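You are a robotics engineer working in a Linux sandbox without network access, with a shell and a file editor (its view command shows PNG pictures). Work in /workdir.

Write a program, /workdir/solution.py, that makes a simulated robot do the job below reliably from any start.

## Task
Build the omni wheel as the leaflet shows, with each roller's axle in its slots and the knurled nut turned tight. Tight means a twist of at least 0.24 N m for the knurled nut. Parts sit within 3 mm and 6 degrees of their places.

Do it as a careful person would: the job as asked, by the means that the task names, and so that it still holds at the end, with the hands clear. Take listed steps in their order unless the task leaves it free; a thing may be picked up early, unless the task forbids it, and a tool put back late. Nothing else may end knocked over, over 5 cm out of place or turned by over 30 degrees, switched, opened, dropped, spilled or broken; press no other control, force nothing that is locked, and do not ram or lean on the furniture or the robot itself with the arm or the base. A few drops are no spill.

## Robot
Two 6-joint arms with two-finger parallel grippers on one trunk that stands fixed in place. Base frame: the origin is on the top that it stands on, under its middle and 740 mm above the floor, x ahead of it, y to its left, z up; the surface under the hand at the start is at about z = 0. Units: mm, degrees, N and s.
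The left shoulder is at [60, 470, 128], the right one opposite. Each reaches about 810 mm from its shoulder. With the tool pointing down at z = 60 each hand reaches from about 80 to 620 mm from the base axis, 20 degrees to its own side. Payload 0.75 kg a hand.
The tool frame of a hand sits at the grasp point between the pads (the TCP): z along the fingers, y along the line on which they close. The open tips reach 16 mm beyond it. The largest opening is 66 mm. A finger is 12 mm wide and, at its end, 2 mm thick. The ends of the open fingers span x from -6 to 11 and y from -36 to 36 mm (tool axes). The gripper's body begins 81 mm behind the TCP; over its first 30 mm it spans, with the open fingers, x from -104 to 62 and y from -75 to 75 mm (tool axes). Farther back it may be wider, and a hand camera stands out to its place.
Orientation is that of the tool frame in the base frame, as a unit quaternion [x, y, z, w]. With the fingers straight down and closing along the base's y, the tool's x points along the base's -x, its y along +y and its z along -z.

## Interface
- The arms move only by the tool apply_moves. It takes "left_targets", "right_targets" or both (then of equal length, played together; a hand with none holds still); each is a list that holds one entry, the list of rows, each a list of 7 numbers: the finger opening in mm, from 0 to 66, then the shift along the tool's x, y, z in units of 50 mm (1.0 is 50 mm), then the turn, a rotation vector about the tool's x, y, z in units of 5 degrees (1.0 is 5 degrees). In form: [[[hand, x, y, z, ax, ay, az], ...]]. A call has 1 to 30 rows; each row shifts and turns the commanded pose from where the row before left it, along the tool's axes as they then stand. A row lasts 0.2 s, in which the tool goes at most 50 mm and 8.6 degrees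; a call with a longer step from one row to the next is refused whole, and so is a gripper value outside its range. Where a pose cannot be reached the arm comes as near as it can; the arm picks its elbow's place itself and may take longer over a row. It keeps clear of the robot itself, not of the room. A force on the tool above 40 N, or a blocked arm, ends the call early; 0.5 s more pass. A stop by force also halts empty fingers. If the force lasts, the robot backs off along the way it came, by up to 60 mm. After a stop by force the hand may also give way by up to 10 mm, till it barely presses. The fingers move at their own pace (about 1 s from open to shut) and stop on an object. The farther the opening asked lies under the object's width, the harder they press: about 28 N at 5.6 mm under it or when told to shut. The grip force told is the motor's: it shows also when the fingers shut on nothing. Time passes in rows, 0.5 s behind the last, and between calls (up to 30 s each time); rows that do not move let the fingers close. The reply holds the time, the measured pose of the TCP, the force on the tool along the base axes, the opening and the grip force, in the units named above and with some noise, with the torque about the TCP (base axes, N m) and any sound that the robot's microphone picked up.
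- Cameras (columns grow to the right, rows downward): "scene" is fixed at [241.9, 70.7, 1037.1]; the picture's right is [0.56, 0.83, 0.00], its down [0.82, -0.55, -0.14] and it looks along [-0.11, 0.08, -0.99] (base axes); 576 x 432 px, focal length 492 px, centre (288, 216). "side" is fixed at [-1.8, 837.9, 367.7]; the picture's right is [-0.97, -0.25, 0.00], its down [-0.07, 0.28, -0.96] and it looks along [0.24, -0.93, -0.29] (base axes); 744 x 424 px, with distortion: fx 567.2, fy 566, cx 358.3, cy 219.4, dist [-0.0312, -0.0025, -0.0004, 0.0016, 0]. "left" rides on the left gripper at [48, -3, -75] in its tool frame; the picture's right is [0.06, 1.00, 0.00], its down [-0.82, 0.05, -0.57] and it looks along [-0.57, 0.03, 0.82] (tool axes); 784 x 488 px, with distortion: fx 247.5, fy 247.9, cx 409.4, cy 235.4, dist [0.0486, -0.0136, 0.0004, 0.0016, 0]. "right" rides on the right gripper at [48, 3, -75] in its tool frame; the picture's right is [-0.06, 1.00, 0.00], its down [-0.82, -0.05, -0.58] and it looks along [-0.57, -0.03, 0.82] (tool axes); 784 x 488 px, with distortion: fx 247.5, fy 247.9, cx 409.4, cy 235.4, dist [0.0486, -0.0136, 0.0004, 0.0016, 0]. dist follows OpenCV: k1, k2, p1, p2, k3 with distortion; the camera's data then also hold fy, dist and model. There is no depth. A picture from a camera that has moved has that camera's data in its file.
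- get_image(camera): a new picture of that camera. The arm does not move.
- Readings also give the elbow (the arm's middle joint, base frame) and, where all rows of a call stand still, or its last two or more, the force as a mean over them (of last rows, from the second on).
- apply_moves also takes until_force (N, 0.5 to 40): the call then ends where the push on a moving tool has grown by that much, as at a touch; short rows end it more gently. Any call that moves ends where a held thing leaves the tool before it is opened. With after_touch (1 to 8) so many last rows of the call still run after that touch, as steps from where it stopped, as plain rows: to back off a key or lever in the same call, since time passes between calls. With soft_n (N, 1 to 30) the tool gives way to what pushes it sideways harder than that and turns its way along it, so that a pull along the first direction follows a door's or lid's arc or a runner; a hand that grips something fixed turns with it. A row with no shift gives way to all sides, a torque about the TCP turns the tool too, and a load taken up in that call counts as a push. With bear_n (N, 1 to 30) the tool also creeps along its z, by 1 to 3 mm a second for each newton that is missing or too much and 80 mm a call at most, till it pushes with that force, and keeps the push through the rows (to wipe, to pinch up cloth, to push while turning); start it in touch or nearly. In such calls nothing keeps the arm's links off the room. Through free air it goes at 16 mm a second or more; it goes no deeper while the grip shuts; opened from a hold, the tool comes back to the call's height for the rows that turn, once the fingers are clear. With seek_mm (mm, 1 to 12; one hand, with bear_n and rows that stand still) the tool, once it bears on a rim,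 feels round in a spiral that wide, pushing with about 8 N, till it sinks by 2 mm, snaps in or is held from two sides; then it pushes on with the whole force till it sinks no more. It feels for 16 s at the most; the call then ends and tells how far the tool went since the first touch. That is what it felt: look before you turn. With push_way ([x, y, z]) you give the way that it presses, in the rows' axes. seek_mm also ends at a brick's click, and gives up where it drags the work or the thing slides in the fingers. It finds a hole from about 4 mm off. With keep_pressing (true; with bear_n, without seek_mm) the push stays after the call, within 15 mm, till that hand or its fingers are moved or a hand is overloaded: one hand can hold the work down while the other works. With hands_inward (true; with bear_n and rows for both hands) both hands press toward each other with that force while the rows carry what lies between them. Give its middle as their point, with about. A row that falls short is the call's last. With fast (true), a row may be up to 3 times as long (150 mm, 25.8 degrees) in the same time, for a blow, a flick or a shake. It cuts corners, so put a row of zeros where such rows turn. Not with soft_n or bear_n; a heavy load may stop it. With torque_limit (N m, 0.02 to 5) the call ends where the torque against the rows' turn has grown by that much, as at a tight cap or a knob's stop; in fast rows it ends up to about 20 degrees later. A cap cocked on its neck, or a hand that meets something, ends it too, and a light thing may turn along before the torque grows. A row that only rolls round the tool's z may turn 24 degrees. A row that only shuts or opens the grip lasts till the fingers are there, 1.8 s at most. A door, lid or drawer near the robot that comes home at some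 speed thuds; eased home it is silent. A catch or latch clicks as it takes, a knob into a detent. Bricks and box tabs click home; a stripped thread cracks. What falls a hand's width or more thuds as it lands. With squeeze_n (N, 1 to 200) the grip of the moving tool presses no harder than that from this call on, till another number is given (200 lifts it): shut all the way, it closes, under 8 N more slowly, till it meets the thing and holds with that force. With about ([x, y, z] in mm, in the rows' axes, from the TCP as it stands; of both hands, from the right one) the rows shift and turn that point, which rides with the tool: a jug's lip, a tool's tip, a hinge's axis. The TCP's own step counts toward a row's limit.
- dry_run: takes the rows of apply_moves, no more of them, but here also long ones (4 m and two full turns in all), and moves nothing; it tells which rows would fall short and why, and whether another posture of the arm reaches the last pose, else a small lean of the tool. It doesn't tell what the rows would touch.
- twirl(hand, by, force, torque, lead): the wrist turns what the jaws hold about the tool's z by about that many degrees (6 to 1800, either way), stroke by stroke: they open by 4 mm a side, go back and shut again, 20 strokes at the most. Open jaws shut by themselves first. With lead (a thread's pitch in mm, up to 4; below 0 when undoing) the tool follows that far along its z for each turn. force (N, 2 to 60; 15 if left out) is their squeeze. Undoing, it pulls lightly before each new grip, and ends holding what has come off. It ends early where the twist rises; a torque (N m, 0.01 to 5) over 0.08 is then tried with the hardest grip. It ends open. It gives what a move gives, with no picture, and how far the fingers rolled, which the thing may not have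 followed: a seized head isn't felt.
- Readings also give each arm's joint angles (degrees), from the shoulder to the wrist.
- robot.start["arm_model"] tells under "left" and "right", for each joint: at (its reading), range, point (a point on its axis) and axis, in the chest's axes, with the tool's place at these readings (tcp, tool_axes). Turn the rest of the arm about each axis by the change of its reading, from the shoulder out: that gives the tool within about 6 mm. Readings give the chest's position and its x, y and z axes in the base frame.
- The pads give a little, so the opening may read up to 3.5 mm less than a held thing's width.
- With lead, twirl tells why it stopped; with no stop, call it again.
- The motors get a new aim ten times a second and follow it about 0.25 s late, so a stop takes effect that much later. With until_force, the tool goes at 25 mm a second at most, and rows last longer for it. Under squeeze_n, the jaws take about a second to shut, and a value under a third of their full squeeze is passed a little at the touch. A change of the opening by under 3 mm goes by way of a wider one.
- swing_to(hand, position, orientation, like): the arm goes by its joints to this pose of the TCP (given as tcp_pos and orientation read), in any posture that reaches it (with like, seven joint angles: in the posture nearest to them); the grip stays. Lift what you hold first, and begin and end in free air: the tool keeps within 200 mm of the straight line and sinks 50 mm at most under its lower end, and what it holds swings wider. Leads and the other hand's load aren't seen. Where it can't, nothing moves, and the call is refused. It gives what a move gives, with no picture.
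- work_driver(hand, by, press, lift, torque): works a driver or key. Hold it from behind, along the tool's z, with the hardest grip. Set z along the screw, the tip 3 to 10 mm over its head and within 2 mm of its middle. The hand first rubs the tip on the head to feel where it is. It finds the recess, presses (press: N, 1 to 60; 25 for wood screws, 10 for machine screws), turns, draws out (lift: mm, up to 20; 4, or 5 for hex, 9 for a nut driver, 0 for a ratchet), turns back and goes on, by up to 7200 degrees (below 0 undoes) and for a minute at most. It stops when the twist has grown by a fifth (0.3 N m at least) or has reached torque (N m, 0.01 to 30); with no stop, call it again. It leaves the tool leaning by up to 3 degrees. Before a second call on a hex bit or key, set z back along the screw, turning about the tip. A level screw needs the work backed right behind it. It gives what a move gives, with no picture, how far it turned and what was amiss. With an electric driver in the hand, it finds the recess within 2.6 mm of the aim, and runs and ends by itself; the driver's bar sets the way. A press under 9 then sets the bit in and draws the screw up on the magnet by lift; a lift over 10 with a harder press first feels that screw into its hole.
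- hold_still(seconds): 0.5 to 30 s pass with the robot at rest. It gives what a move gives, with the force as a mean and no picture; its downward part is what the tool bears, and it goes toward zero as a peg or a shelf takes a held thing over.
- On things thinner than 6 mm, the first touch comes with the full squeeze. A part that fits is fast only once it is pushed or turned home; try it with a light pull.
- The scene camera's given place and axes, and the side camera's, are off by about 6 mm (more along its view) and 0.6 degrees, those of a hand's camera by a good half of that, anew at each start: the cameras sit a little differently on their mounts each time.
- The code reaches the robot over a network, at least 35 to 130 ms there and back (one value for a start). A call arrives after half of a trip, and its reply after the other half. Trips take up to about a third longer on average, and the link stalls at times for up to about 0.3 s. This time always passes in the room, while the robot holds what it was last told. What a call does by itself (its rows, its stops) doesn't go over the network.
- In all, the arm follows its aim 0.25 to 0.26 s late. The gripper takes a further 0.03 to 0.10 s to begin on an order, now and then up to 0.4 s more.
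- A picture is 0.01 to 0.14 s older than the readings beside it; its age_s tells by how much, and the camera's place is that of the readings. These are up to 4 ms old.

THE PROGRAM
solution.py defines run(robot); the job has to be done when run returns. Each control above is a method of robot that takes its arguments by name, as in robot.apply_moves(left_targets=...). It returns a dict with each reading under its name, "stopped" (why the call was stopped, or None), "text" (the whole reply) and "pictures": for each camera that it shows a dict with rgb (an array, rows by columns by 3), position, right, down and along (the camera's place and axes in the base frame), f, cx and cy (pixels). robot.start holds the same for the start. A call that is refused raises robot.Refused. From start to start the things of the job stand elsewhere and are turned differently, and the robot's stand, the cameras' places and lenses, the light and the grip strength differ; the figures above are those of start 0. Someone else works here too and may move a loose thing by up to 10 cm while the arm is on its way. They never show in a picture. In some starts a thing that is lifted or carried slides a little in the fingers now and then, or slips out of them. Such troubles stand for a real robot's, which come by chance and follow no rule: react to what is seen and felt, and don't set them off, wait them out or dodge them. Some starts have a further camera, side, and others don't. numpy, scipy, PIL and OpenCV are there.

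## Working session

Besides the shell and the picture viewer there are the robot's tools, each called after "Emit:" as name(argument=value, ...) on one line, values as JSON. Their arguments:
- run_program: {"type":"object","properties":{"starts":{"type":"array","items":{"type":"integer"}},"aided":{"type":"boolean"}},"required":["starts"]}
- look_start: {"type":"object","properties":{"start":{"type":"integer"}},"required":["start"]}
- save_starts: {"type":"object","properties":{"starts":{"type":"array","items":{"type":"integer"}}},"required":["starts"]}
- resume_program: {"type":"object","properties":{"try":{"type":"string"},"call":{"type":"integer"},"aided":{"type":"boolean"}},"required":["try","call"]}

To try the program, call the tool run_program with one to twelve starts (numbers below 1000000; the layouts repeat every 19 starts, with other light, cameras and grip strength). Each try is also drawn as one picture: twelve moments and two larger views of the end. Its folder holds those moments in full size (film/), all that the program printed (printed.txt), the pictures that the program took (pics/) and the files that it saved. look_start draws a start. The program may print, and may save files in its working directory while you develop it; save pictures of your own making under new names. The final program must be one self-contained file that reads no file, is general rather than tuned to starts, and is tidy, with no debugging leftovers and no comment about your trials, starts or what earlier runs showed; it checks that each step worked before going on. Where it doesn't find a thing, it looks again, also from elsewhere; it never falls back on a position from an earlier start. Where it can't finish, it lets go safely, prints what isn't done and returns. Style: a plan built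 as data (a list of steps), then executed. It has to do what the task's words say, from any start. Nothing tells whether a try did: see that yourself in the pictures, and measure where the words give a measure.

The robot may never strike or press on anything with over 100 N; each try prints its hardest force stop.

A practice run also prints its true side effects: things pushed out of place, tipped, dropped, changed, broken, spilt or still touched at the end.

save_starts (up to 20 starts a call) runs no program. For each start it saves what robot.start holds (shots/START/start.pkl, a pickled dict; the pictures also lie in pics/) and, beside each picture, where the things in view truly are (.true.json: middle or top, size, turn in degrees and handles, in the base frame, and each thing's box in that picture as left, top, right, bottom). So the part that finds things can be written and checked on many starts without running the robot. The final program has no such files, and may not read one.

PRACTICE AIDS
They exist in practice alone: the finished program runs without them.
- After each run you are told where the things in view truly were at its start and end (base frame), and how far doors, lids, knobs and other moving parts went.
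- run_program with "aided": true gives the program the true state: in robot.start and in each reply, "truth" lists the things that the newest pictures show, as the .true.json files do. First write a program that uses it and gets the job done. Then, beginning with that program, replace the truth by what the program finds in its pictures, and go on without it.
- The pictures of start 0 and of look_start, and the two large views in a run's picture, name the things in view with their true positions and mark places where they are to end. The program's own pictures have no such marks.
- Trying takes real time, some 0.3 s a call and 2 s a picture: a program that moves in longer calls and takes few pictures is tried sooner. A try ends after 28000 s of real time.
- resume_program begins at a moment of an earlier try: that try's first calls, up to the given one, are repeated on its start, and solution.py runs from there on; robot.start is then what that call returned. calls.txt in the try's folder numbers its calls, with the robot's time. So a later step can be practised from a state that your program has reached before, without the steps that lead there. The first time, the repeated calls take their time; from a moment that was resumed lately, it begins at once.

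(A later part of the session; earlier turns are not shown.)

```bash
cd /workdir; cat src/f_bench.py
```

```text
# ---------------------------------------------------------------------------- the bench

PARKED = (0.0, 210.0, 250.0, 0.0, 0.0, 0.0)
# Radius and roll of the hand; rolled round, its camera looks back at the arm's foot.
SEARCH_VIEWS = [(DRAWN_IN, 0), (420, 0), (DRAWN_IN, 150)]
# How far someone else may move a loose part.
STRAY = 100.0


class Bench:
    """What lies where on the table, and how the arms get about, pick up and put down in it."""

    def __init__(self, robot):
        self.robot = robot
        self.arms = left, right = Arm(robot, "left"), Arm(robot, "right")
        left.partner, right.partner = right, left
        self.leaflet, self.bin, self.scene_error = None, [], np.zeros(3)
        self.parts, self.empty_places, self.failed_holds = [], [], []
        self.seated, self.covered, self.nut_height = set(), False, None
        self.inspected, self.wariness = False, 1.0

    # ------------------------------------------------------------------------ what is where

    def known(self, kind):
        return [part for part in self.parts if part.kind is kind]

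    def forget(self, parts):
        self.empty_places += [part.pose for part in parts]
        self.parts = [part for part in self.parts if part not in parts]

    @property
    def hub(self):
        """The lower hub's pose."""
        return next((part.pose for part in self.known(A_LOWER_HUB)), None)

    @hub.setter
    def hub(self, T):
        part = Part(A_LOWER_HUB, flat(T if self.hub is None else like(T, self.hub)))
        self.parts = [other for other in self.parts if other.kind is not A_LOWER_HUB] + [part]

    def fixtures(self):
        leaflet = [] if self.leaflet is None else [placed(LEAFLET_BALLS, self.leaflet)]
        return np.vstack([ROBOT_BALLS, WALL_BALLS, *leaflet, *(rod((x, y, 15), (x, y, 115), 18) for x, y in self.bin)])

    def obstacles(self, *but):
        """All that stands on the table, but for these parts and kinds of parts."""
        parts = [part for part in self.parts if part not in but and part.kind not in but]
        if any(part.kind is A_LOWER_HUB for part in parts):
            parts += [Part(A_ROLLER, self.hub @ slot(k)) for k in self.seated]
            parts += [Part(AN_UPPER_HUB, self.hub @ shift(z=UPPER_SEAT))] if self.covered else []
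            parts += [Part(A_NUT, self.hub @ shift(z=self.nut_height))] if self.nut_height else []
        return np.vstack([self.fixtures()] + [placed(part.kind.balls, part.pose) for part in parts])

    def nearest(self, T):
        return min(self.arms, key=lambda arm: to_polar(arm.side, T)[1])

    # ------------------------------------------------------------------------ looking

    def notice(self, picture, middle, reach):
        """Brings the parts within reach of middle up to date; returns those that the picture shows."""
        if self.leaflet is not None:
            picture.hide(LEAFLET, self.leaflet, 2)
        where = picture, middle, reach
        hub = None if self.covered else find_hub(picture, A_LOWER_HUB.shape, middle, reach)
        if not hub and len(self.seated) == 6 and not self.inspected:
            hub = find_hub(picture, WHEEL, middle, reach, UPPER_SEAT)
        if hub:
            moved = self.inspected and apart(hub.pose, self.hub) > 10
            self.hub = hub.pose
            if moved:
                raise Setback("the lower hub is not where it was")
        holder = find_holder(*where)
        fits = [(A_HOLDER, holder)]
        if not self.covered:
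            fits.append((AN_UPPER_HUB, find_hub(picture, UPPER_HUB, middle, reach)
                         or find_hub(picture, UPPER_HUB, middle, reach, UPPER_SEAT)))
            fits += [(A_ROLLER, fit) for fit in find_rollers(*where) if self.may_be_loose_roller(picture, fit)]
        # Away from where the nut can have got to, yellow is the bin's or the leaflet's.
        if not self.nut_height and all(norm(nut.pose[:2, 3] - middle) < reach + STRAY for nut in self.known(A_NUT)):
            fits.append((A_NUT, find_nut(*where)))
        holder = next((found.pose for found in (holder, *self.known(A_HOLDER)) if found), None)
        seen = [Part(kind, lying(kind, fit.pose, picture.camera[:3, 3], holder)) for kind, fit in fits if fit]
        # The nut looks the same from both sides; which is its top is known only from before.
        for new, old in itertools.product(seen, self.known(A_NUT)):
            if new.kind is A_NUT and new.pose[:3, 2] @ old.pose[:3, 2] < -0.5:
                new.pose = new.pose @ NUT_TURNED_OVER

        def outdated(part):
            if part.kind is not A_ROLLER:
                return any(new.kind is part.kind for new in seen)
            in_view = picture.at(carry(part.pose, floor_grid((0, 0), 20, 0, 10)), "light")[0].all()
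            return (in_view and norm(part.pose[:2, 3] - middle) < reach
                    or any(new.kind is A_ROLLER and apart(new.pose, part.pose) < 18 for new in seen))

        self.parts = seen + [part for part in self.parts if not outdated(part)]
        return seen + (self.known(A_LOWER_HUB) if hub else [])

    def may_be_loose_roller(self, picture, fit):
        """Sorts out the rollers in their slots, and dark patches on the robot or beyond the arms' reach."""
        place, fixtures = fit.pose[:3, 3], self.fixtures()
        distance = norm(place - picture.camera[:3, 3])
        if distance > 250 and (fit.share < 0.5 + 0.22 * self.wariness
                               or light_round(picture, fit.pose) < (0.75 if distance > 600 else 0.5) * self.wariness
                               or any(apart(fit.pose, T) < 20 for T in self.empty_places)):
            return False
        if self.hub is not None and any(apart(fit.pose, self.hub @ slot(k)) < 16 for k in self.seated):
            return False
        return (place[0] > -160 and 110 < to_polar(self.nearest(fit.pose).side, fit.pose)[1] < 660
                and (np.linalg.norm(fixtures[:, :3] - place, axis=1) - fixtures[:, 3]).min() > 0)

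    def overlook(self):
        """Parks both arms and takes in the whole table with the scene camera."""
        for arm in self.arms:
            self.park(arm)
        picture = Picture(self.robot.get_image(camera="scene")["pictures"]["scene"])
        picture.camera = shift(*self.scene_error) @ picture.camera
        for arm in self.arms:
            if arm.load:
                picture.hide(arm.load.shape, arm.pose @ arm.held, 8)
        leaflet = find_leaflet(picture)
        self.leaflet = self.leaflet if leaflet is None else leaflet
        self.bin = find_bin(picture) or find_bin(self.arms[0].look())
        return self.notice(picture, TABLE_MIDDLE, TABLE_REACH)

    def search(self, kind):
        """Looks for a part: with the scene camera, then with the hands' cameras from all over the table."""
        seen = self.overlook()
        for (radius, roll), arm, swing in itertools.product(SEARCH_VIEWS, self.arms, (15, 50, 80, 110)):
            if any(part.kind is kind for part in seen) and (self.leaflet is not None or radius > DRAWN_IN):
                return
            T = from_polar(arm.side, (SIGN[arm.side] * swing, radius, 230, 0, 0, roll))
            if reaches(arm.side, T) and clearance(T, WIDE, self.obstacles()) >= 25:
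                self.travel(arm, T)
                picture = arm.look()
                if self.leaflet is None:
                    self.leaflet = find_leaflet(picture)
                seen += self.notice(picture, carry(T, (-50, 0, 0))[:2], 190)
        if not any(part.kind is kind for part in seen):
            self.empty_places, self.wariness = [], 0.6 * self.wariness
            raise Setback("no %s is to be seen" % kind.name)

    def viewpoint(self, arm, T, roll, height, ahead=0.0, aside=0.0, room=15.0):
        """A pose from which the hand's camera looks at T: as asked, else moved in, out or up."""
        swing, radius = to_polar(arm.side, T)[:2]
        obstacles = self.obstacles()
        changes = itertools.product((0, 35, 70), range(-140, 260, 20))
        for lift, pull in sorted(changes, key=lambda change: np.abs(change).sum()):
            view = from_polar(arm.side, (swing, radius - pull, height + lift, 0, 0, roll)) @ shift(ahead, aside)
            if reaches(arm.side, view, 3) and clearance(view, WIDE, obstacles, arm.load) >= room:
                return view
        raise Setback("the %s hand cannot get a view" % arm.side)

    def see_load(self, arm, picture):
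        """Finds where the part sits in the fingers, as it may have slid, and hides it from further fits."""
        best, before = Fit(None), arm.pose @ arm.held
        turns = [ry(0), ry(12), ry(-12), rz(12), rz(-12)]
        for (x, z), turn in itertools.product(((0, 0), (0, 4), (4, 2), (-4, 2)), turns):
            guess = arm.pose @ pose(turn, (x, 0, z)) @ arm.held
            fit = fit_shape(picture, arm.load.shape, guess, arm.load.play, (8, 5, 3, 2), before)
            best = fit if fit.count > 1.15 * best.count else best
            if best.good(30, 0.85):
                break
        # The nut's side mirrors what lies under it, which blurs that part of its outline.
        if not best.good(25, 0.4 if arm.load is A_NUT else 0.55):
            raise Setback("the %s is not to be seen in the fingers" % arm.load.name)
        arm.held = inv(arm.pose) @ best.pose
        picture.hide(arm.load.shape, best.pose, 2)

    # ------------------------------------------------------------------------ moving

    def move(self, arm, goal):
        """Takes the hand to a pose by a clear way."""
        obstacles = self.obstacles()
        for _ in range(3):
            if not arm.in_step():
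                arm.resume()
            legs = route(arm.side, arm.pose, goal, lambda T: clearance(T, arm.grip, obstacles, arm.load))
            arm.follow([arm.joints(T) for poses in legs for T in poses] or [arm.q], rest=1)
            if arm.in_step():
                return
        raise Setback("the %s arm does not follow" % arm.side)

    def travel(self, arm, goal):
        """Moves one hand once the other is out of the way."""
        self.park(arm.partner)
        self.move(arm, goal)

    def draw_up(self, arm):
        """Draws a hand that is down among the parts back along its fingers."""
        short = (110 if arm.load else 80) - arm.pose[2, 3]
        if short > 0:
            arm.back_off(25, max(short - 25, 1))

    def is_parked(self, arm):
        return norm(arm.pose[:3, 3] - from_polar(arm.side, PARKED)[:3, 3]) < 30

    def park(self, arm):
        """As long as the leaflet's place is unknown, the hand is first drawn in."""
        if self.is_parked(arm):
            return
        if self.leaflet is None:
            swing = to_polar(arm.side, arm.pose)[0]
            self.move(arm, from_polar(arm.side, (swing, drawn_in(swing), *PARKED[2:5], arm.roll)))
        self.move(arm, from_polar(arm.side, PARKED))

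    # ------------------------------------------------------------------------ picking up and putting down

    def best_hold(self, arm, part, obstacles, limit=np.inf):
        """The cheapest hold on a part, as a pose in the room, that the arm reaches with room for the hand."""
        obstacles = obstacles[np.linalg.norm(obstacles[:, :2] - part.pose[:2, 3], axis=1) - obstacles[:, 3] < 300]
        best, floor = None, part.kind.shape.lowest(part.pose) + part.kind.floor
        for hold in part.kind.holds:
            if hold.cost >= limit:
                break
            tool = part.pose @ hold.tool
            hover = tool @ shift(z=-HOVER)
            if not (tool[2, 2] < 0 and tilt(tool) < STEEPEST and lowest_tip(tool, hold.opening) >= floor
                    and reaches(arm.side, hover) and reaches(arm.side, tool)):
                continue
            gap = min(clearance(hover, WIDE, obstacles),
                      *(clearance(tool @ shift(z=-back), hold.opening, obstacles) for back in (0, 8, 20, 40)))
            cost = (hold.cost + 1.5 * max(0.0, 4 - gap) + abs(inverse(arm.side, tool)[5] - arm.q[5]) / 400
                    + sum(max(0.0, 4 - turn_between(tool, T) / 10) for T in self.failed_holds if apart(tool, T) < 12))
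            if gap > -2.5 and cost < limit and arm.is_let_go_to(tool):
                best, limit = hold._replace(cost=cost, tool=tool), cost
        return best

    def likely_hold(self, arm, part):
        """A hold for a part whose neighbours may only be roughly known."""
        hold = self.best_hold(arm, part, self.obstacles(part))
        if hold:
            return hold
        hold = self.best_hold(arm, part, self.fixtures())
        return hold and hold._replace(cost=hold.cost + 20)

    @contextmanager
    def trying(self, hold):
        """A hold that ends in a setback costs more from then on."""
        self.failed_holds.append(hold.tool)
        yield
        self.failed_holds.pop()

    def hover(self, arm, hold):
        arm.grip = WIDE
        with self.trying(hold):
            self.travel(arm, hold.tool @ shift(z=-HOVER))

    def approach(self, arm, part):
        """Hovers over a part and sees it and its neighbours afresh; returns it with the hold to take."""
        hold = self.likely_hold(arm, part)
        for look in range(3):
            if not hold:
                break
            self.hover(arm, hold)
            seen = self.notice(arm.look(), part.pose[:2, 3], 120)
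            near = [new for new in seen if new.kind is part.kind and apart(new.pose, part.pose) < 30]
            if near:
                part = min(near, key=lambda new: apart(new.pose, part.pose))
            elif look == 0:
                self.failed_holds.append(hold.tool)
                self.forget([part])
                raise Setback("the %s is not where it was" % part.kind.name)
            elif part not in self.parts:
                self.parts.append(part)
            before, hold = hold.tool, self.best_hold(arm, part, self.obstacles(part))
            if hold and apart(hold.tool, before) < 12 and turn_between(hold.tool, before) < 12:
                break
        if not hold:
            raise Setback("the %s hand has no room to grip the %s" % (arm.side, part.kind.name))
        return part, hold

    def take(self, arm, part, lift=HOVER):
        """Picks up a part and sees how it sits in the fingers."""
        part, hold = self.approach(arm, part)

        def above(height):
            return hold.tool @ shift(z=-height)

        with self.trying(hold):
            for _ in range(3):
                if norm(arm.miss(hold.tool)[:2]) > 4 or turn_between(arm.pose, hold.tool) > 1.5:
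                    self.hover(arm, hold)
                arm.grip = hold.opening
                arm.lower(above, 38)
                if arm.descend(above, (31, 25, 20, 13, 6, 0), 20, (hold.opening - hold.width) / 2 - 0.5):
                    break
                if arm.lost or arm.miss(hold.tool)[2] > -17:
                    raise Setback("the fingers do not get down to the %s" % part.kind.name)
                arm.back_off(25, 20)
            else:
                raise Setback("the fingers do not get round the %s" % part.kind.name)
            if not arm.set_grip(hold.width - 7.5, hold.width):
                raise Setback("the fingers did not close on the %s" % part.kind.name)
            arm.load, arm.held = part.kind, squared(inv(arm.pose) @ part.pose, part.kind)
            self.parts.remove(part)
            arm.back_off(min(lift, 25), max(lift - 25, 1))
            if not arm.grips(hold.width):
                raise Setback("the %s has slipped out" % arm.load.name)
            self.see_load(arm, arm.look())

    def put_down(self, arm, T, lift=HOVER):
        """Lays the part in the hand on the table at the pose T."""
        def above(height):
            return shift(z=height) @ setting_down(arm, T)

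        self.travel(arm, above(lift))
        self.see_load_if_visible(arm)
        arm.lower(above, 16)
        arm.descend(above, (9, 4, 0))
        part = Part(arm.load, above(0) @ arm.held)
        arm.let_go(12)
        self.parts.append(part)
        arm.back_off(25, HOVER - 25)
        return part

    def see_load_if_visible(self, arm):
        with suppress(Setback):
            self.see_load(arm, arm.look())

    def lay_aside(self, arm, takers, *reserved):
        """Lays the part in the hand on a free spot where one of these arms gets a plain hold on it."""
        kind, obstacles = arm.load, np.vstack([self.obstacles(), *reserved])
        low = obstacles[obstacles[:, 2] - obstacles[:, 3] < 50]
        spots = [spot for spot in floor_grid(TABLE_MIDDLE, 320, kind.rest, 20).reshape(-1, 3) if 80 < spot[0] < 450
                 and any(norm(spot[:2] - shoulder(taker.side)[:2]) < 530 for taker in takers)]
        for spot in sorted(spots, key=lambda spot: norm(spot[:2] - arm.pose[:2, 3])):
            if (np.linalg.norm(low[:, :2] - spot[:2], axis=1) - low[:, 3]).min() < kind.bulk[0] + 25:
                continue
            for turn in sorted(range(-150, 181, 30), key=abs):
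                T = pose(rz(heading(arm.pose @ arm.held) + turn), spot)
                way = [shift(z=height) @ setting_down(arm, T) for height in (0, HOVER)]
                if (all(reaches(arm.side, tool, 3) and clearance(tool, WIDE, obstacles) > 10 for tool in way)
                        and any(self.best_hold(taker, Part(kind, T), obstacles, 1.0) for taker in takers)):
                    return self.put_down(arm, T)
        raise Setback("there is no free spot for the %s" % kind.name)

    def fetch(self, kind, fitters):
        """Gets a part of this kind into the hand of one of these arms, by way of the table if need be.

        Parts that lie in the way at the hub come first, then those that only one arm can take.
        """
        if not self.known(kind):
            self.search(kind)
        choices = []
        for part in self.known(kind):
            costs = {arm: hold.cost for arm in self.arms for hold in [self.likely_hold(arm, part)] if hold}
            plain = [arm for arm, cost in costs.items() if cost < PLAIN]
            distance = apart(part.pose, self.hub)
            for arm, cost in costs.items():
                rank = (distance > 100, not (arm in plain and arm in fitters), len(plain),
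                        round(cost / PLAIN) - (arm in fitters), self.is_parked(arm), distance)
                choices.append((rank, arm, part))
        if not choices or not fitters:
            self.forget(self.known(kind))
            raise Setback("no %s is within reach" % kind.name)
        _, arm, part = min(choices, key=lambda choice: choice[0])
        self.take(arm, part)
        if arm not in fitters:
            part = self.lay_aside(arm, fitters)
            arm = arm.partner
            self.take(arm, part)
        return arm


def squared(held, kind):
    """How closing fingers set a part that lay so in the tool's frame: in their middle, a roller square to them."""
    if kind is A_ROLLER and abs(wrap(heading(held), 90)) < 20:
        held = pose(rz(-wrap(heading(held), 90)) @ held[:3, :3], held[:3, 3])
    return shift(y=-carry(held, kind.shape.middle)[1]) @ held


def setting_down(arm, T):
    """The tool's pose that lays its load at T, or, if the hand cannot lean so far, sets it on its edge to tip over."""
    way = (T @ inv(arm.held))[:3, 2]
    excess = math.degrees(math.acos(np.clip(-way[2], -1, 1))) - STEEPEST
    if excess > 0:
        axis = np.cross(UP, way)
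        T = pose(Rotation.from_rotvec(excess * axis / norm(axis), degrees=True).as_matrix() @ T[:3, :3], T[:3, 3])
        T[2, 3] -= arm.load.shape.lowest(T)
    return T @ inv(arm.held)
```

```bash
cd /workdir; sed -n 1,300p src/g_job.py
```

```text
# ---------------------------------------------------------------------------- the job

# Views of the lower hub that tell the joints' offsets apart: roll, height, shift along the tool's x and y.
CALIBRATION_VIEWS = [(90, 140, 0, -90), (90, 140, 0, 40), (0, 150, 0, 90),
                     (0, 150, 0, -90), (-90, 140, 0, 0), (0, 80, 0, 0)]
SLOT_OPENING, NUT_OPENING, NUT_GRIP = 33.0, 56.0, 26.0
STROKE, STROKE_PRESS, SNUG_TWIST = 150.0, 10.0, 0.15
# Twists beyond the wrist's own friction, in N m, with a margin over the 0.24 asked for; the roll that is free for them.
FULL_TWIST, ENOUGH_TWIST, TWIST_ROOM, LAST_ROLL = 0.39, 0.31, 27.0, 164.0
HELPER_LEANS, HELPER_PRESS, HELPER_REACH = (54.0, 50.0), 20.0, 690.0


class Job(Bench):
    """The steps of the plan; each ends by checking what it has done."""

    def __init__(self, robot):
        super().__init__(robot)
        self.troubled = self.surveyed = self.calibrated = self.rollers_checked = self.snug = False
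        self.cramped, self.strokes, self.stroke_press, self.twists = 0, 0, STROKE_PRESS, []
        self.view_turns = itertools.cycle((0, 15, -15, 30, -30))

    # ------------------------------------------------------------------------ getting ready, also after a setback

    def set_back(self):
        self.troubled = True
        self.surveyed = self.inspected = self.rollers_checked = False

    def free_hands(self):
        """Lays down what a hand still holds and draws the hands up from the table."""
        for arm in self.arms:
            if arm.opening < arm.grip + 2:
                arm.load = None
            elif not arm.load:
                arm.let_go(8)
            self.draw_up(arm)
        for arm in self.arms:
            if arm.load:
                self.see_load_if_visible(arm)
                self.overlook()
                self.lay_aside(arm, self.arms)
        self.troubled = False

    def give_up(self):
        """Leaves the hands empty and clear, as far as that can be done gently."""
        with suppress(Setback, self.robot.Refused):
            self.free_hands()
        for arm in self.arms:
            with suppress(Setback, self.robot.Refused):
                if arm.load:
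                    self.put_down(arm, flat(arm.pose @ arm.held, arm.load.rest))
                self.park(arm)

    def survey(self):
        self.search(A_LOWER_HUB)
        self.surveyed = True

    def calibrate(self):
        """Learns how the cameras sit and how far the joints' readings are off; each try has views of its own."""
        for arm, roll in itertools.product(self.arms, (0, 70, -70, 140, -140)):
            if arm.mount_share < 0.92:
                self.travel(arm, from_polar(arm.side, (SIGN[arm.side] * 20, drawn_in(20), *PARKED[2:5], roll)))
                arm.calibrate_mount()
        if any(arm.mount_share < 0.75 for arm in self.arms):
            raise Setback("the fingers are not to be seen")
        before, views, hub, turn = self.hub, [], self.hub, next(self.view_turns)
        for arm in self.arms:
            arm.offsets = np.zeros(6)
            for roll, *view in CALIBRATION_VIEWS:
                try:
                    T = self.viewpoint(arm, hub, roll + turn, *view, room=25)
                except Setback:
                    continue
                self.travel(arm, T)
                fit = find_hub(arm.look(), LOWER_HUB, hub[:2, 3], 70)
                if fit and fit.good(60, 0.6):
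                    views.append((arm, arm.q, inv(arm.pose) @ fit.pose))
                    hub = calibrate_joints(self.arms, views)
            if sum(view[0] is arm for view in views) < 4:
                raise Setback("the %s camera does not see the lower hub well" % arm.side)
        self.scene_error += hub[:3, 3] - before[:3, 3]
        self.search(A_LOWER_HUB)
        if apart(self.hub, hub) > 6:
            self.scene_error[:] = 0
            raise Setback("the lower hub is not where it was")
        self.calibrated = True

    def inspect(self):
        """Sees how far the wheel is built, from more sides while in doubt; takes off an upper hub that lies askew."""
        arm, doubtful = self.nearest(self.hub), set(range(6))
        arm.grip = WIDE
        for roll in (0, 120, -120):
            self.travel(arm, self.viewpoint(arm, self.hub, roll, 105, -15))
            picture = arm.look()
            top = find_hub(picture, WHEEL, self.hub[:2, 3], 40, UPPER_SEAT)
            lies_on_top = bool(top) and top.pose[2, 3] > UPPER_SEAT / 2
            self.covered = lies_on_top and (is_seated_upper_hub(top.pose) or bool(self.nut_height))
            if self.covered:
                self.hub, self.seated, doubtful = top.pose, set(range(6)), set()
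                self.see_nut(picture)
                self.notice(picture, self.hub[:2, 3], 100)
            elif not lies_on_top:
                doubtful = self.see_slots(picture, doubtful)
            if not doubtful:
                break
        if lies_on_top and not self.covered:
            self.take(arm, Part(AN_UPPER_HUB, top.pose))
            self.lay_aside(arm, self.arms)
            self.seated.clear()
            return
        self.parts += [Part(A_ROLLER, self.hub @ slot(k)) for k in doubtful
                       if all(apart(part.pose, self.hub @ slot(k)) > 18 for part in self.known(A_ROLLER))]
        self.inspected, self.rollers_checked = True, len(self.seated) == 6

    def see_slots(self, picture, slots):
        """Checks these slots of the open hub; returns those that are neither empty nor hold a seated roller."""
        fit = find_hub(picture, A_LOWER_HUB.shape, self.hub[:2, 3], 40)
        if not fit:
            raise Setback("the lower hub is not where it was")
        self.hub, self.nut_height = fit.pose, None
        seats = {k: like(fit.pose, self.hub) @ slot(k) for k in slots}
        empty = {k for k in slots if is_empty(picture, seats[k])}
        self.seated = (self.seated | {k for k in slots if is_seated_roller(picture, seats[k])}) - empty
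        self.notice(picture, self.hub[:2, 3], 100)
        return slots - empty - self.seated

    # ------------------------------------------------------------------------ the lower hub

    def seats(self, arm, hub, held, obstacles, spare=0.0):
        """For each open slot that the arm can lay a roller into, held so: the roller's pose in the hub's frame."""
        seats = {}
        for k, turn in itertools.product(set(range(6)) - self.seated, (0, 180)):
            tool = hub @ slot(k) @ pose(rz(turn)) @ inv(held)
            if (tilt(tool) < 12 and abs(wrap(heading(held), 180)) < 10 and lowest_tip(tool, SLOT_OPENING) > 0.5
                    and all(reaches(arm.side, T, spare) and clearance(T, SLOT_OPENING, obstacles) > spare - 0.5
                            for T in (tool, shift(z=25) @ tool, shift(z=55) @ tool))):
                seats.setdefault(k, []).append((abs(inverse(arm.side, tool)[5]), turn))
        return {k: slot(k) @ pose(rz(min(turns)[1])) for k, turns in seats.items()}

    def open_slots(self, arm, hub, spare=0.0):
        return set(self.seats(arm, hub, inv(A_ROLLER.holds[0].tool), self.obstacles(A_LOWER_HUB, A_ROLLER), spare))

    def over_axis(self, arm, hub, roll, tip):
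        """The upright tool on the wheel's axis with its fingertips at this height."""
        return from_polar(arm.side, (*to_polar(arm.side, hub)[:2], tip + TIP, 0, 0, roll))

    def workers(self, hub, spare=0.0):
        """The arms that can turn their hand freely over the wheel's axis, nearest first."""
        fixtures = self.fixtures()
        return [arm for arm in sorted(self.arms, key=lambda arm: to_polar(arm.side, hub)[1])
                if all(reaches(arm.side, T, spare) and clearance(T, NUT_OPENING, fixtures) > 5 + spare
                       for roll in range(-150, 151, 30) for tip in (40, 85)
                       for T in [self.over_axis(arm, hub, roll, tip)])]

    def suits(self, hub, spare=0.0):
        """Whether the rest of the wheel can be built with the lower hub at this pose."""
        if any(to_polar(arm.side, hub)[1] > HELPER_REACH - 10 * spare for arm in self.arms):
            return False
        workers = self.workers(hub, spare)
        return (bool(workers) and all(self.nearest(part.pose) in workers for part in self.known(AN_UPPER_HUB))
                and len(self.seated.union(*(self.open_slots(arm, hub, spare) for arm in self.arms))) == 6)

    def has_room(self):
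        return self.covered or self.hub is not None and self.cramped < 2 and self.suits(self.hub)

    def rollers_at_hub(self):
        return [part for part in self.known(A_ROLLER) if apart(part.pose, self.hub) < HUB_RADIUS + 10]

    def move_hub(self):
        """Carries the lower hub by its bolt to the nearest place that suits, away from rollers caught at it."""
        arm, hub, self.cramped = self.nearest(self.hub), self.hub, 0
        others = self.obstacles(A_LOWER_HUB, A_ROLLER)
        others = others[others[:, 2] - others[:, 3] < 50]
        rollers = self.known(A_ROLLER) + 9 * self.rollers_at_hub()

        def cost(T):
            return apart(T, hub) + 40 * sum(apart(T, part.pose) < HUB_RADIUS + 30 for part in rollers)

        sites = [pose(rz(heading(hub) + turn), place) for turn in (0, 20, -20)
                 for place in floor_grid(hub[:2, 3], 180, 0, 10).reshape(-1, 3)]
        site = next((T for T in sorted(sites, key=cost)
                     if (np.linalg.norm(others[:, :2] - T[:2, 3], axis=1) - others[:, 3]).min() > HUB_RADIUS + 20
                     and reaches(arm.side, self.over_axis(arm, T, 0, 85)) and self.suits(T, 3)), None)
        if site is None:
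            raise Setback("there is no better place for the lower hub")
        for part in self.known(A_ROLLER):
            if apart(site, part.pose) < HUB_RADIUS + 30:
                taker = self.nearest(part.pose)
                self.take(taker, part)
                self.lay_aside(taker, self.arms, placed(A_LOWER_HUB.balls, site))
                return
        self.inspected = False
        self.take(arm, self.known(A_LOWER_HUB)[0], 32)
        self.put_down(arm, like(site, arm.pose @ arm.held), 32)

    def see_hub(self, arm):
        """Fits the part in the hand and the lower hub, which must be about where it was."""
        picture = arm.look()
        self.see_load(arm, picture)
        self.hub = self.fit_hub(picture, self.seated)

    def fit_hub(self, picture, filled):
        """The pose of the lower hub, with rollers in these slots, as the picture shows it."""
        shape, doubt = with_rollers(LOWER_HUB, filled), (3, 3, 1, 0.5, 0.5, 3)
        fit = fit_near(picture, shape, self.hub, doubt, 5)
        if not fit.good(40, 0.6) and (rough := find_hub(picture, A_LOWER_HUB.shape, self.hub[:2, 3], 30)):
            fit = fit_near(picture, shape, flat(like(rough.pose, self.hub)), doubt, 3)
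        if not fit.good(40, 0.6):
            raise Setback("the lower hub is not where it was")
        return fit.pose

    # ------------------------------------------------------------------------ the rollers

    def add_roller(self):
        """Lays a roller into its slots; one that sits askew in the fingers is laid aside to be gripped anew."""
        fitters = [arm for arm in self.arms if self.open_slots(arm, self.hub)]
        self.cramped += bool(self.rollers_at_hub())
        arm, self.cramped = self.fetch(A_ROLLER, fitters), 0

        def above(height):
            return shift(z=height) @ self.hub @ seats[k] @ inv(arm.held)

        for _ in range(5):
            seats = self.seats(arm, self.hub, arm.held, self.obstacles())
            if not seats:
                self.lay_aside(arm, fitters)
                return
            k = max(seats, key=lambda k: to_polar(arm.partner.side, self.hub @ seats[k])[1])
            self.travel(arm, above(55))
            self.see_hub(arm)
            if norm(arm.miss(above(55))) > 9 or turn_between(arm.pose, above(55)) > 3:
                continue
            arm.lower(above, 30)
            self.see_hub(arm)
            if (k in self.seats(arm, self.hub, arm.held, self.obstacles(), -1) and turn_between(arm.pose, above(30)) < 5
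                    and arm.descend(above, (24, 19, 15, 11, 7.5, 3.5, 0.3), 15)):
                break
            arm.back_off(25, max(arm.miss(above(55))[2] - 25, 1))
            self.see_load(arm, arm.look())
        else:
            raise Setback("the roller's axle does not go into its slots")
        arm.let_go(SLOT_OPENING - arm.opening)
        arm.back_off(25, 35)
        picture = arm.look()
        self.hub = hub = self.fit_hub(picture, self.seated | {k})
        if not is_seated_roller(picture, hub @ slot(k)):
            raise Setback("the roller's axle is not seen to be in its slots")
        self.seated.add(k)

    # ------------------------------------------------------------------------ the upper hub

    def add_upper_hub(self):
        """Lowers the upper hub over the bolt with its gaps over the rollers."""
        workers = self.workers(self.hub)
        arm = self.fetch(AN_UPPER_HUB, workers)
        if tilt(arm.held) > 5:
            self.lay_aside(arm, workers)
            return
        seat = min((pose(rz(60 * k), (0, 0, UPPER_SEAT)) for k in range(6)),
                   key=lambda T: abs(abs(inverse(arm.side, self.hub @ T @ inv(arm.held))[5]) - 90))

        def above(height):
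            return shift(z=height) @ self.hub @ seat @ inv(arm.held)

        obstacles = self.obstacles()
        for _ in range(4):
            self.travel(arm, max((above(58) @ shift(y=aside) for aside in (95, -95)),
                                 key=lambda T: (reaches(arm.side, T), clearance(T, arm.grip, obstacles, arm.load) > 10,
                                                -to_polar(arm.side, T)[1])))
            self.see_hub(arm)
            self.travel(arm, above(62))
            arm.lower(above, 50)
            self.see_load(arm, arm.look())
            if arm.descend(above, (45, 41, 37, 33, 29, 24, 17, 11, 7, 3, -0.3), 33, 1.0):
                break
            arm.back_off(25, max(UPPER_SEAT + 35 - (arm.pose @ arm.held)[2, 3], 1))
        else:
            self.seated.clear()
            raise Setback("the upper hub does not go down between the rollers")
        arm.let_go(14)
        arm.back_off(25, 35)
        top = find_hub(arm.look(), WHEEL, self.hub[:2, 3], 20, UPPER_SEAT)
        if not (top and is_seated_upper_hub(top.pose)):
            raise Setback("the upper hub is not seated")
        self.hub, self.covered = top.pose, True

    # ------------------------------------------------------------------------ the nut

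    def see_wheel(self, picture):
        """Fits the covered wheel, which may have turned a little with the nut."""
        top = self.hub @ shift(z=UPPER_SEAT)
        guess = best_guess(picture, WHEEL, top, [top @ pose(rz(turn)) for turn in range(-30, 30, 3)])
        fit = fit_near(picture, WHEEL, guess, (3, 3, 2, 0.5, 0.5, 5), 5)
        if not (fit.good(50, 0.55) and is_seated_upper_hub(fit.pose, 4.5)):
            raise Setback("the wheel is not where it was")
        self.hub = fit.pose
        picture.camera = shift(z=UPPER_SEAT - fit.pose[2, 3]) @ picture.camera

    def see_nut(self, picture):
        """Measures how high the nut sits on the bolt."""
        fit = max((fit_shape(picture, NUT, self.hub @ shift(z=z), (2, 2, 4, 1, 1, 0.01), (6, 4, 3, 2))
```

```bash
cd /workdir; sed -n 301,510p src/g_job.py; cat src/h_plan.py
```

```text
                   for z in np.linspace(NUT_SEAT, BOLT_TOP, 3)), key=lambda fit: fit.count)
        on_bolt = fit.good(25, 0.5) and apart(fit.pose, self.hub) < 2.5
        self.nut_height = fit.pose[2, 3] if on_bolt else None
        if not on_bolt or self.nut_height > NUT_SEAT + 2:
            self.snug, self.twists = False, []

    def see_wheel_and_nut(self, arm):
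        picture = arm.look()
        free = picture.hidden.copy()
        picture.hide(NUT, self.hub @ shift(z=self.nut_height), 6)
        self.see_wheel(picture)
        picture.hidden = free
        self.see_nut(picture)
        if not self.nut_height:
            raise Setback("the nut is not on the bolt")

    def start_nut(self):
        """Sets the nut on the bolt's end and gives it its first stroke."""
        workers = self.workers(self.hub) or [self.nearest(self.hub)]
        arm, self.strokes = self.fetch(A_NUT, workers), 0

        def above(height):
            return self.over_axis(arm, self.hub, -STROKE, BOLT_TOP + height - TIP) @ shift(*-arm.held[:3, 3])

        def sits_straight():
            return tilt(arm.held) < 4 and norm(arm.held[:2, 3]) < 4.5

        def look():
            picture = arm.look()
            self.see_load(arm, picture)
            self.see_wheel(picture)

        for _ in range(5):
            if not sits_straight():
                self.lay_aside(arm, workers)
                return
            self.travel(arm, above(38))
            look()
            arm.lower(above, 19)
            look()
            if sits_straight() and (arm.descend(above, (14, 10, 6.5, 3.5, -0.5), 3.5, 1.1)
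                                    or arm.miss(above(0))[2] > -2):
                break
            arm.back_off(20, 1)
        else:
            raise Setback("the nut does not get onto the bolt")
        arm.load, self.nut_height = None, BOLT_TOP
        self.stroke(arm)

    def nut_is_threaded(self):
        """A nut that is upside down slides along the bolt, farther than its strokes would take it."""
        return self.nut_height and self.nut_height > BOLT_TOP - 4.5 - 1.5 * self.strokes

    def take_nut_off(self):
        """Lays the nut on the table, to be turned over from there."""
        arm = self.nut_turner()
        self.around_nut(arm, 0)
        self.grip_nut(arm, NUT_GRIP)
        arm.load, arm.held = A_NUT, squared(inv(arm.pose) @ self.hub @ shift(z=self.nut_height), A_NUT)
        self.nut_height = None
        arm.back_off(25, 25)
        self.see_load(arm, arm.look())
        nut = self.lay_aside(arm, self.arms)
        nut.pose = nut.pose @ NUT_TURNED_OVER

    def stroke(self, arm):
        """Turns the gripped nut with a light push till the wrist or the nut stops; tells whether the nut did."""
        self.strokes += 1
        arm.press(self.stroke_press)
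        stopped = arm.turn(STROKE - arm.roll, torque_limit=SNUG_TWIST)
        arm.press(0)
        arm.set_grip(NUT_OPENING)
        self.see_wheel_and_nut(arm)
        return stopped

    def around_nut(self, arm, roll, back=0.0):
        """Brings the open fingers round the nut at this roll, clear of the upper hub."""
        def above(height):
            return self.over_axis(arm, self.hub, roll, max(NUT_SEAT + 6, self.nut_height + 3) + height) @ shift(-back)

        if apart(arm.pose, self.hub) < 7 and arm.pose[2, 3] < 72:
            arm.turn(roll - arm.roll)
        else:
            for hand in self.arms:
                self.draw_up(hand)
            arm.grip = WIDE
            self.travel(arm, above(45))
            arm.grip = NUT_OPENING
        for _ in range(5):
            self.see_wheel_and_nut(arm)
            x, y, z = arm.miss(above(0))
            if math.hypot(x, y) < 1.8 and -3.5 < z < 1.2 and tilt(arm.pose) < 3:
                return
            if z > -30:
                arm.glide(above(32), 8)
            arm.lower(above, 18)
            arm.descend(above, (12, 8, 4.5, 2), 12, 6)
        raise Setback("the fingers do not get round the nut")

    def grip_nut(self, arm, grip):
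        if not arm.set_grip(grip, 2 * NUT_RADIUS):
            raise Setback("the fingers did not close on the nut")

    def nut_turner(self):
        return next(iter(self.workers(self.hub)), self.nearest(self.hub))

    def run_nut_down(self):
        """Strokes till the nut meets the upper hub; one that jams before that is turned back first."""
        arm, heights = self.nut_turner(), []
        while len(heights) < 4 or heights[-4] - heights[-1] > 1.5:
            self.around_nut(arm, -STROKE)
            self.grip_nut(arm, NUT_GRIP)
            stopped = self.stroke(arm)
            heights.append(self.nut_height)
            if self.nut_height < NUT_SEAT + 1.5 and (stopped or len(heights) > 1 and heights[-2] - heights[-1] < 0.4):
                self.snug = True
                return
            if stopped:
                self.around_nut(arm, STROKE)
                self.grip_nut(arm, NUT_GRIP)
                arm.turn(-STROKE)
                arm.set_grip(NUT_OPENING)
        self.stroke_press += 3
        raise Setback("the nut does not go down")

    def is_tight(self):
        """The first rounds go for the full twist; if the fingers keep slipping short of it, less will do."""
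        return max(self.twists, default=0) >= (FULL_TWIST if len(self.twists) < 3 else ENOUGH_TWIST)

    def tighten(self):
        """One hand holds the wheel down by a spoke while the other twists the nut, in small steps."""
        arm = self.nut_turner()
        facing = wrap(to_polar(arm.side, self.hub)[0] - to_polar(arm.partner.side, self.hub)[0])
        self.around_nut(arm, max(facing - TWIST_ROOM - 4, -LAST_ROLL), 2)
        arm.turn(4, 1.0)
        friction, twist = max(arm.twist, 0.03), 0.0
        self.grip_nut(arm, 0)
        with self.holding_down(arm.partner):
            for _ in range(round((min(facing + TWIST_ROOM, LAST_ROLL) - arm.roll) / 2.5)):
                arm.turn(2.5, 1.0, rest=3)
                if arm.grips(2 * NUT_RADIUS) and lowest_tip(arm.pose, arm.opening) > NUT_SEAT + 2:
                    twist = max(twist, arm.twist - friction)
                if twist >= FULL_TWIST:
                    break
            arm.press(0)
            arm.set_grip(NUT_OPENING)
        self.twists.append(twist)
        self.see_wheel_and_nut(arm)

    @contextmanager
    def holding_down(self, arm):
        """The shut fingers lean in from their shoulder's side and press on the nearest spoke."""
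        place = min((carry(self.hub @ pose(rz(30 + 60 * k)), (51, 0, UPPER_SEAT + 8)) for k in range(6)),
                    key=lambda place: norm(place - shoulder(arm.side)))
        back = (shoulder(arm.side) - place) * [1, 1, 0]
        back, start = back / norm(back), max(140, norm(back) - 480)
        obstacles = self.obstacles(A_LOWER_HUB)
        lean = max(HELPER_LEANS, key=lambda lean: min(
            clearance(forward(arm.side, arm.leaning(place, lean) + arm.offsets), 0, obstacles), 8))
        way = [arm.leaning(place + start * back + 110 * UP, 0), arm.leaning(place + 60 * back + 80 * UP, lean),
               arm.leaning(place + 22 * UP, lean)]
        arm.grip = 0.0
        self.move(arm, forward(arm.side, way[0] + arm.offsets))
        try:
            for q in way[1:]:
                arm.sweep(q)
            for height in (12, 5, -1, -4):
                arm.creep(np.linspace(arm.q, arm.leaning(place + height * UP, lean), 5)[1:])
            arm.press(HELPER_PRESS)
            if abs(carry(arm.pose, FINGERTIP)[2] - place[2]) > 5:
                raise Setback("the helping hand has missed the spoke")
            yield
        finally:
            for q in way[::-1]:
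                arm.sweep(q)
            arm.grip = WIDE

    def clear_hands(self):
        for arm in self.arms:
            self.draw_up(arm)
            self.park(arm)


def is_empty(picture, seat):
    """Whether the place of a roller is in view and lighter than one."""
    seen, light = picture.at(carry(seat, floor_grid((0, 0), 10, 0)[2:-2]), "light")
    return seen.mean() >= 0.25 and light[seen].mean() > 0.365


def is_seated_roller(picture, seat):
    """Whether a roller lies in line with its slots, and neither end of its axle on their rim."""
    fit = fit_shape(picture, ROLLER, seat, (2, 2, 3, 0.01, 4, 4), (5, 4, 3, 2))
    x, y, z, _, pitch, yaw = to_six(inv(seat) @ fit.pose)
    return (fit.good(15, 0.5) and abs(x) < 2.5 and abs(y) < 2.2 and abs(yaw) < 4
            and z > -3.5 and z + 20 * abs(math.radians(pitch)) < 2.8)


def is_seated_upper_hub(T, slack=2.0):
    return abs(T[2, 3] - UPPER_SEAT - 0.5) < slack and tilt(T) < slack + 0.5


# ---------------------------------------------------------------------------- the plan

Step = namedtuple("Step", "name done action tries")

PLAN = [
    Step("free the hands", lambda job: not job.troubled, Job.free_hands, 45),
    Step("find the parts", lambda job: job.surveyed, Job.survey, 40),
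    Step("calibrate the arms", lambda job: job.calibrated, Job.calibrate, 8),
    Step("look the wheel over", lambda job: job.inspected, Job.inspect, 45),
    Step("give the lower hub room", Job.has_room, Job.move_hub, 9),
    *(Step("lay roller %d in its slots" % count, lambda job, count=count: len(job.seated) >= count, Job.add_roller, 12)
      for count in range(1, 7)),
    Step("check the rollers", lambda job: job.rollers_checked, Job.inspect, 8),
    Step("put on the upper hub", lambda job: job.covered, Job.add_upper_hub, 8),
    Step("start the nut", lambda job: job.nut_height, Job.start_nut, 14),
    Step("get the nut the right way up", Job.nut_is_threaded, Job.take_nut_off, 3),
    Step("run the nut down", lambda job: job.snug, Job.run_nut_down, 6),
    Step("tighten the nut", Job.is_tight, Job.tighten, 8),
    Step("clear the hands", lambda job: all(map(job.is_parked, job.arms)), Job.clear_hands, 4),
]


def run(robot):
    """Always takes the first step that is not done, so whatever a setback has undone is done again."""
    job, tries = Job(robot), Counter()
    while step := next((step for step in PLAN if not step.done(job)), None):
        tries[step.name] += 1
        if tries[step.name] > step.tries:
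            job.give_up()
            print("Not done: %s." % ", ".join(other.name for other in PLAN if other is step or not other.done(job)))
            return
        try:
            step.action(job)
        except (Setback, robot.Refused) as setback:
            print("Setback (%s): %s" % (step.name, setback))
            job.set_back()
    print("The wheel is built and its nut is tight.")
```

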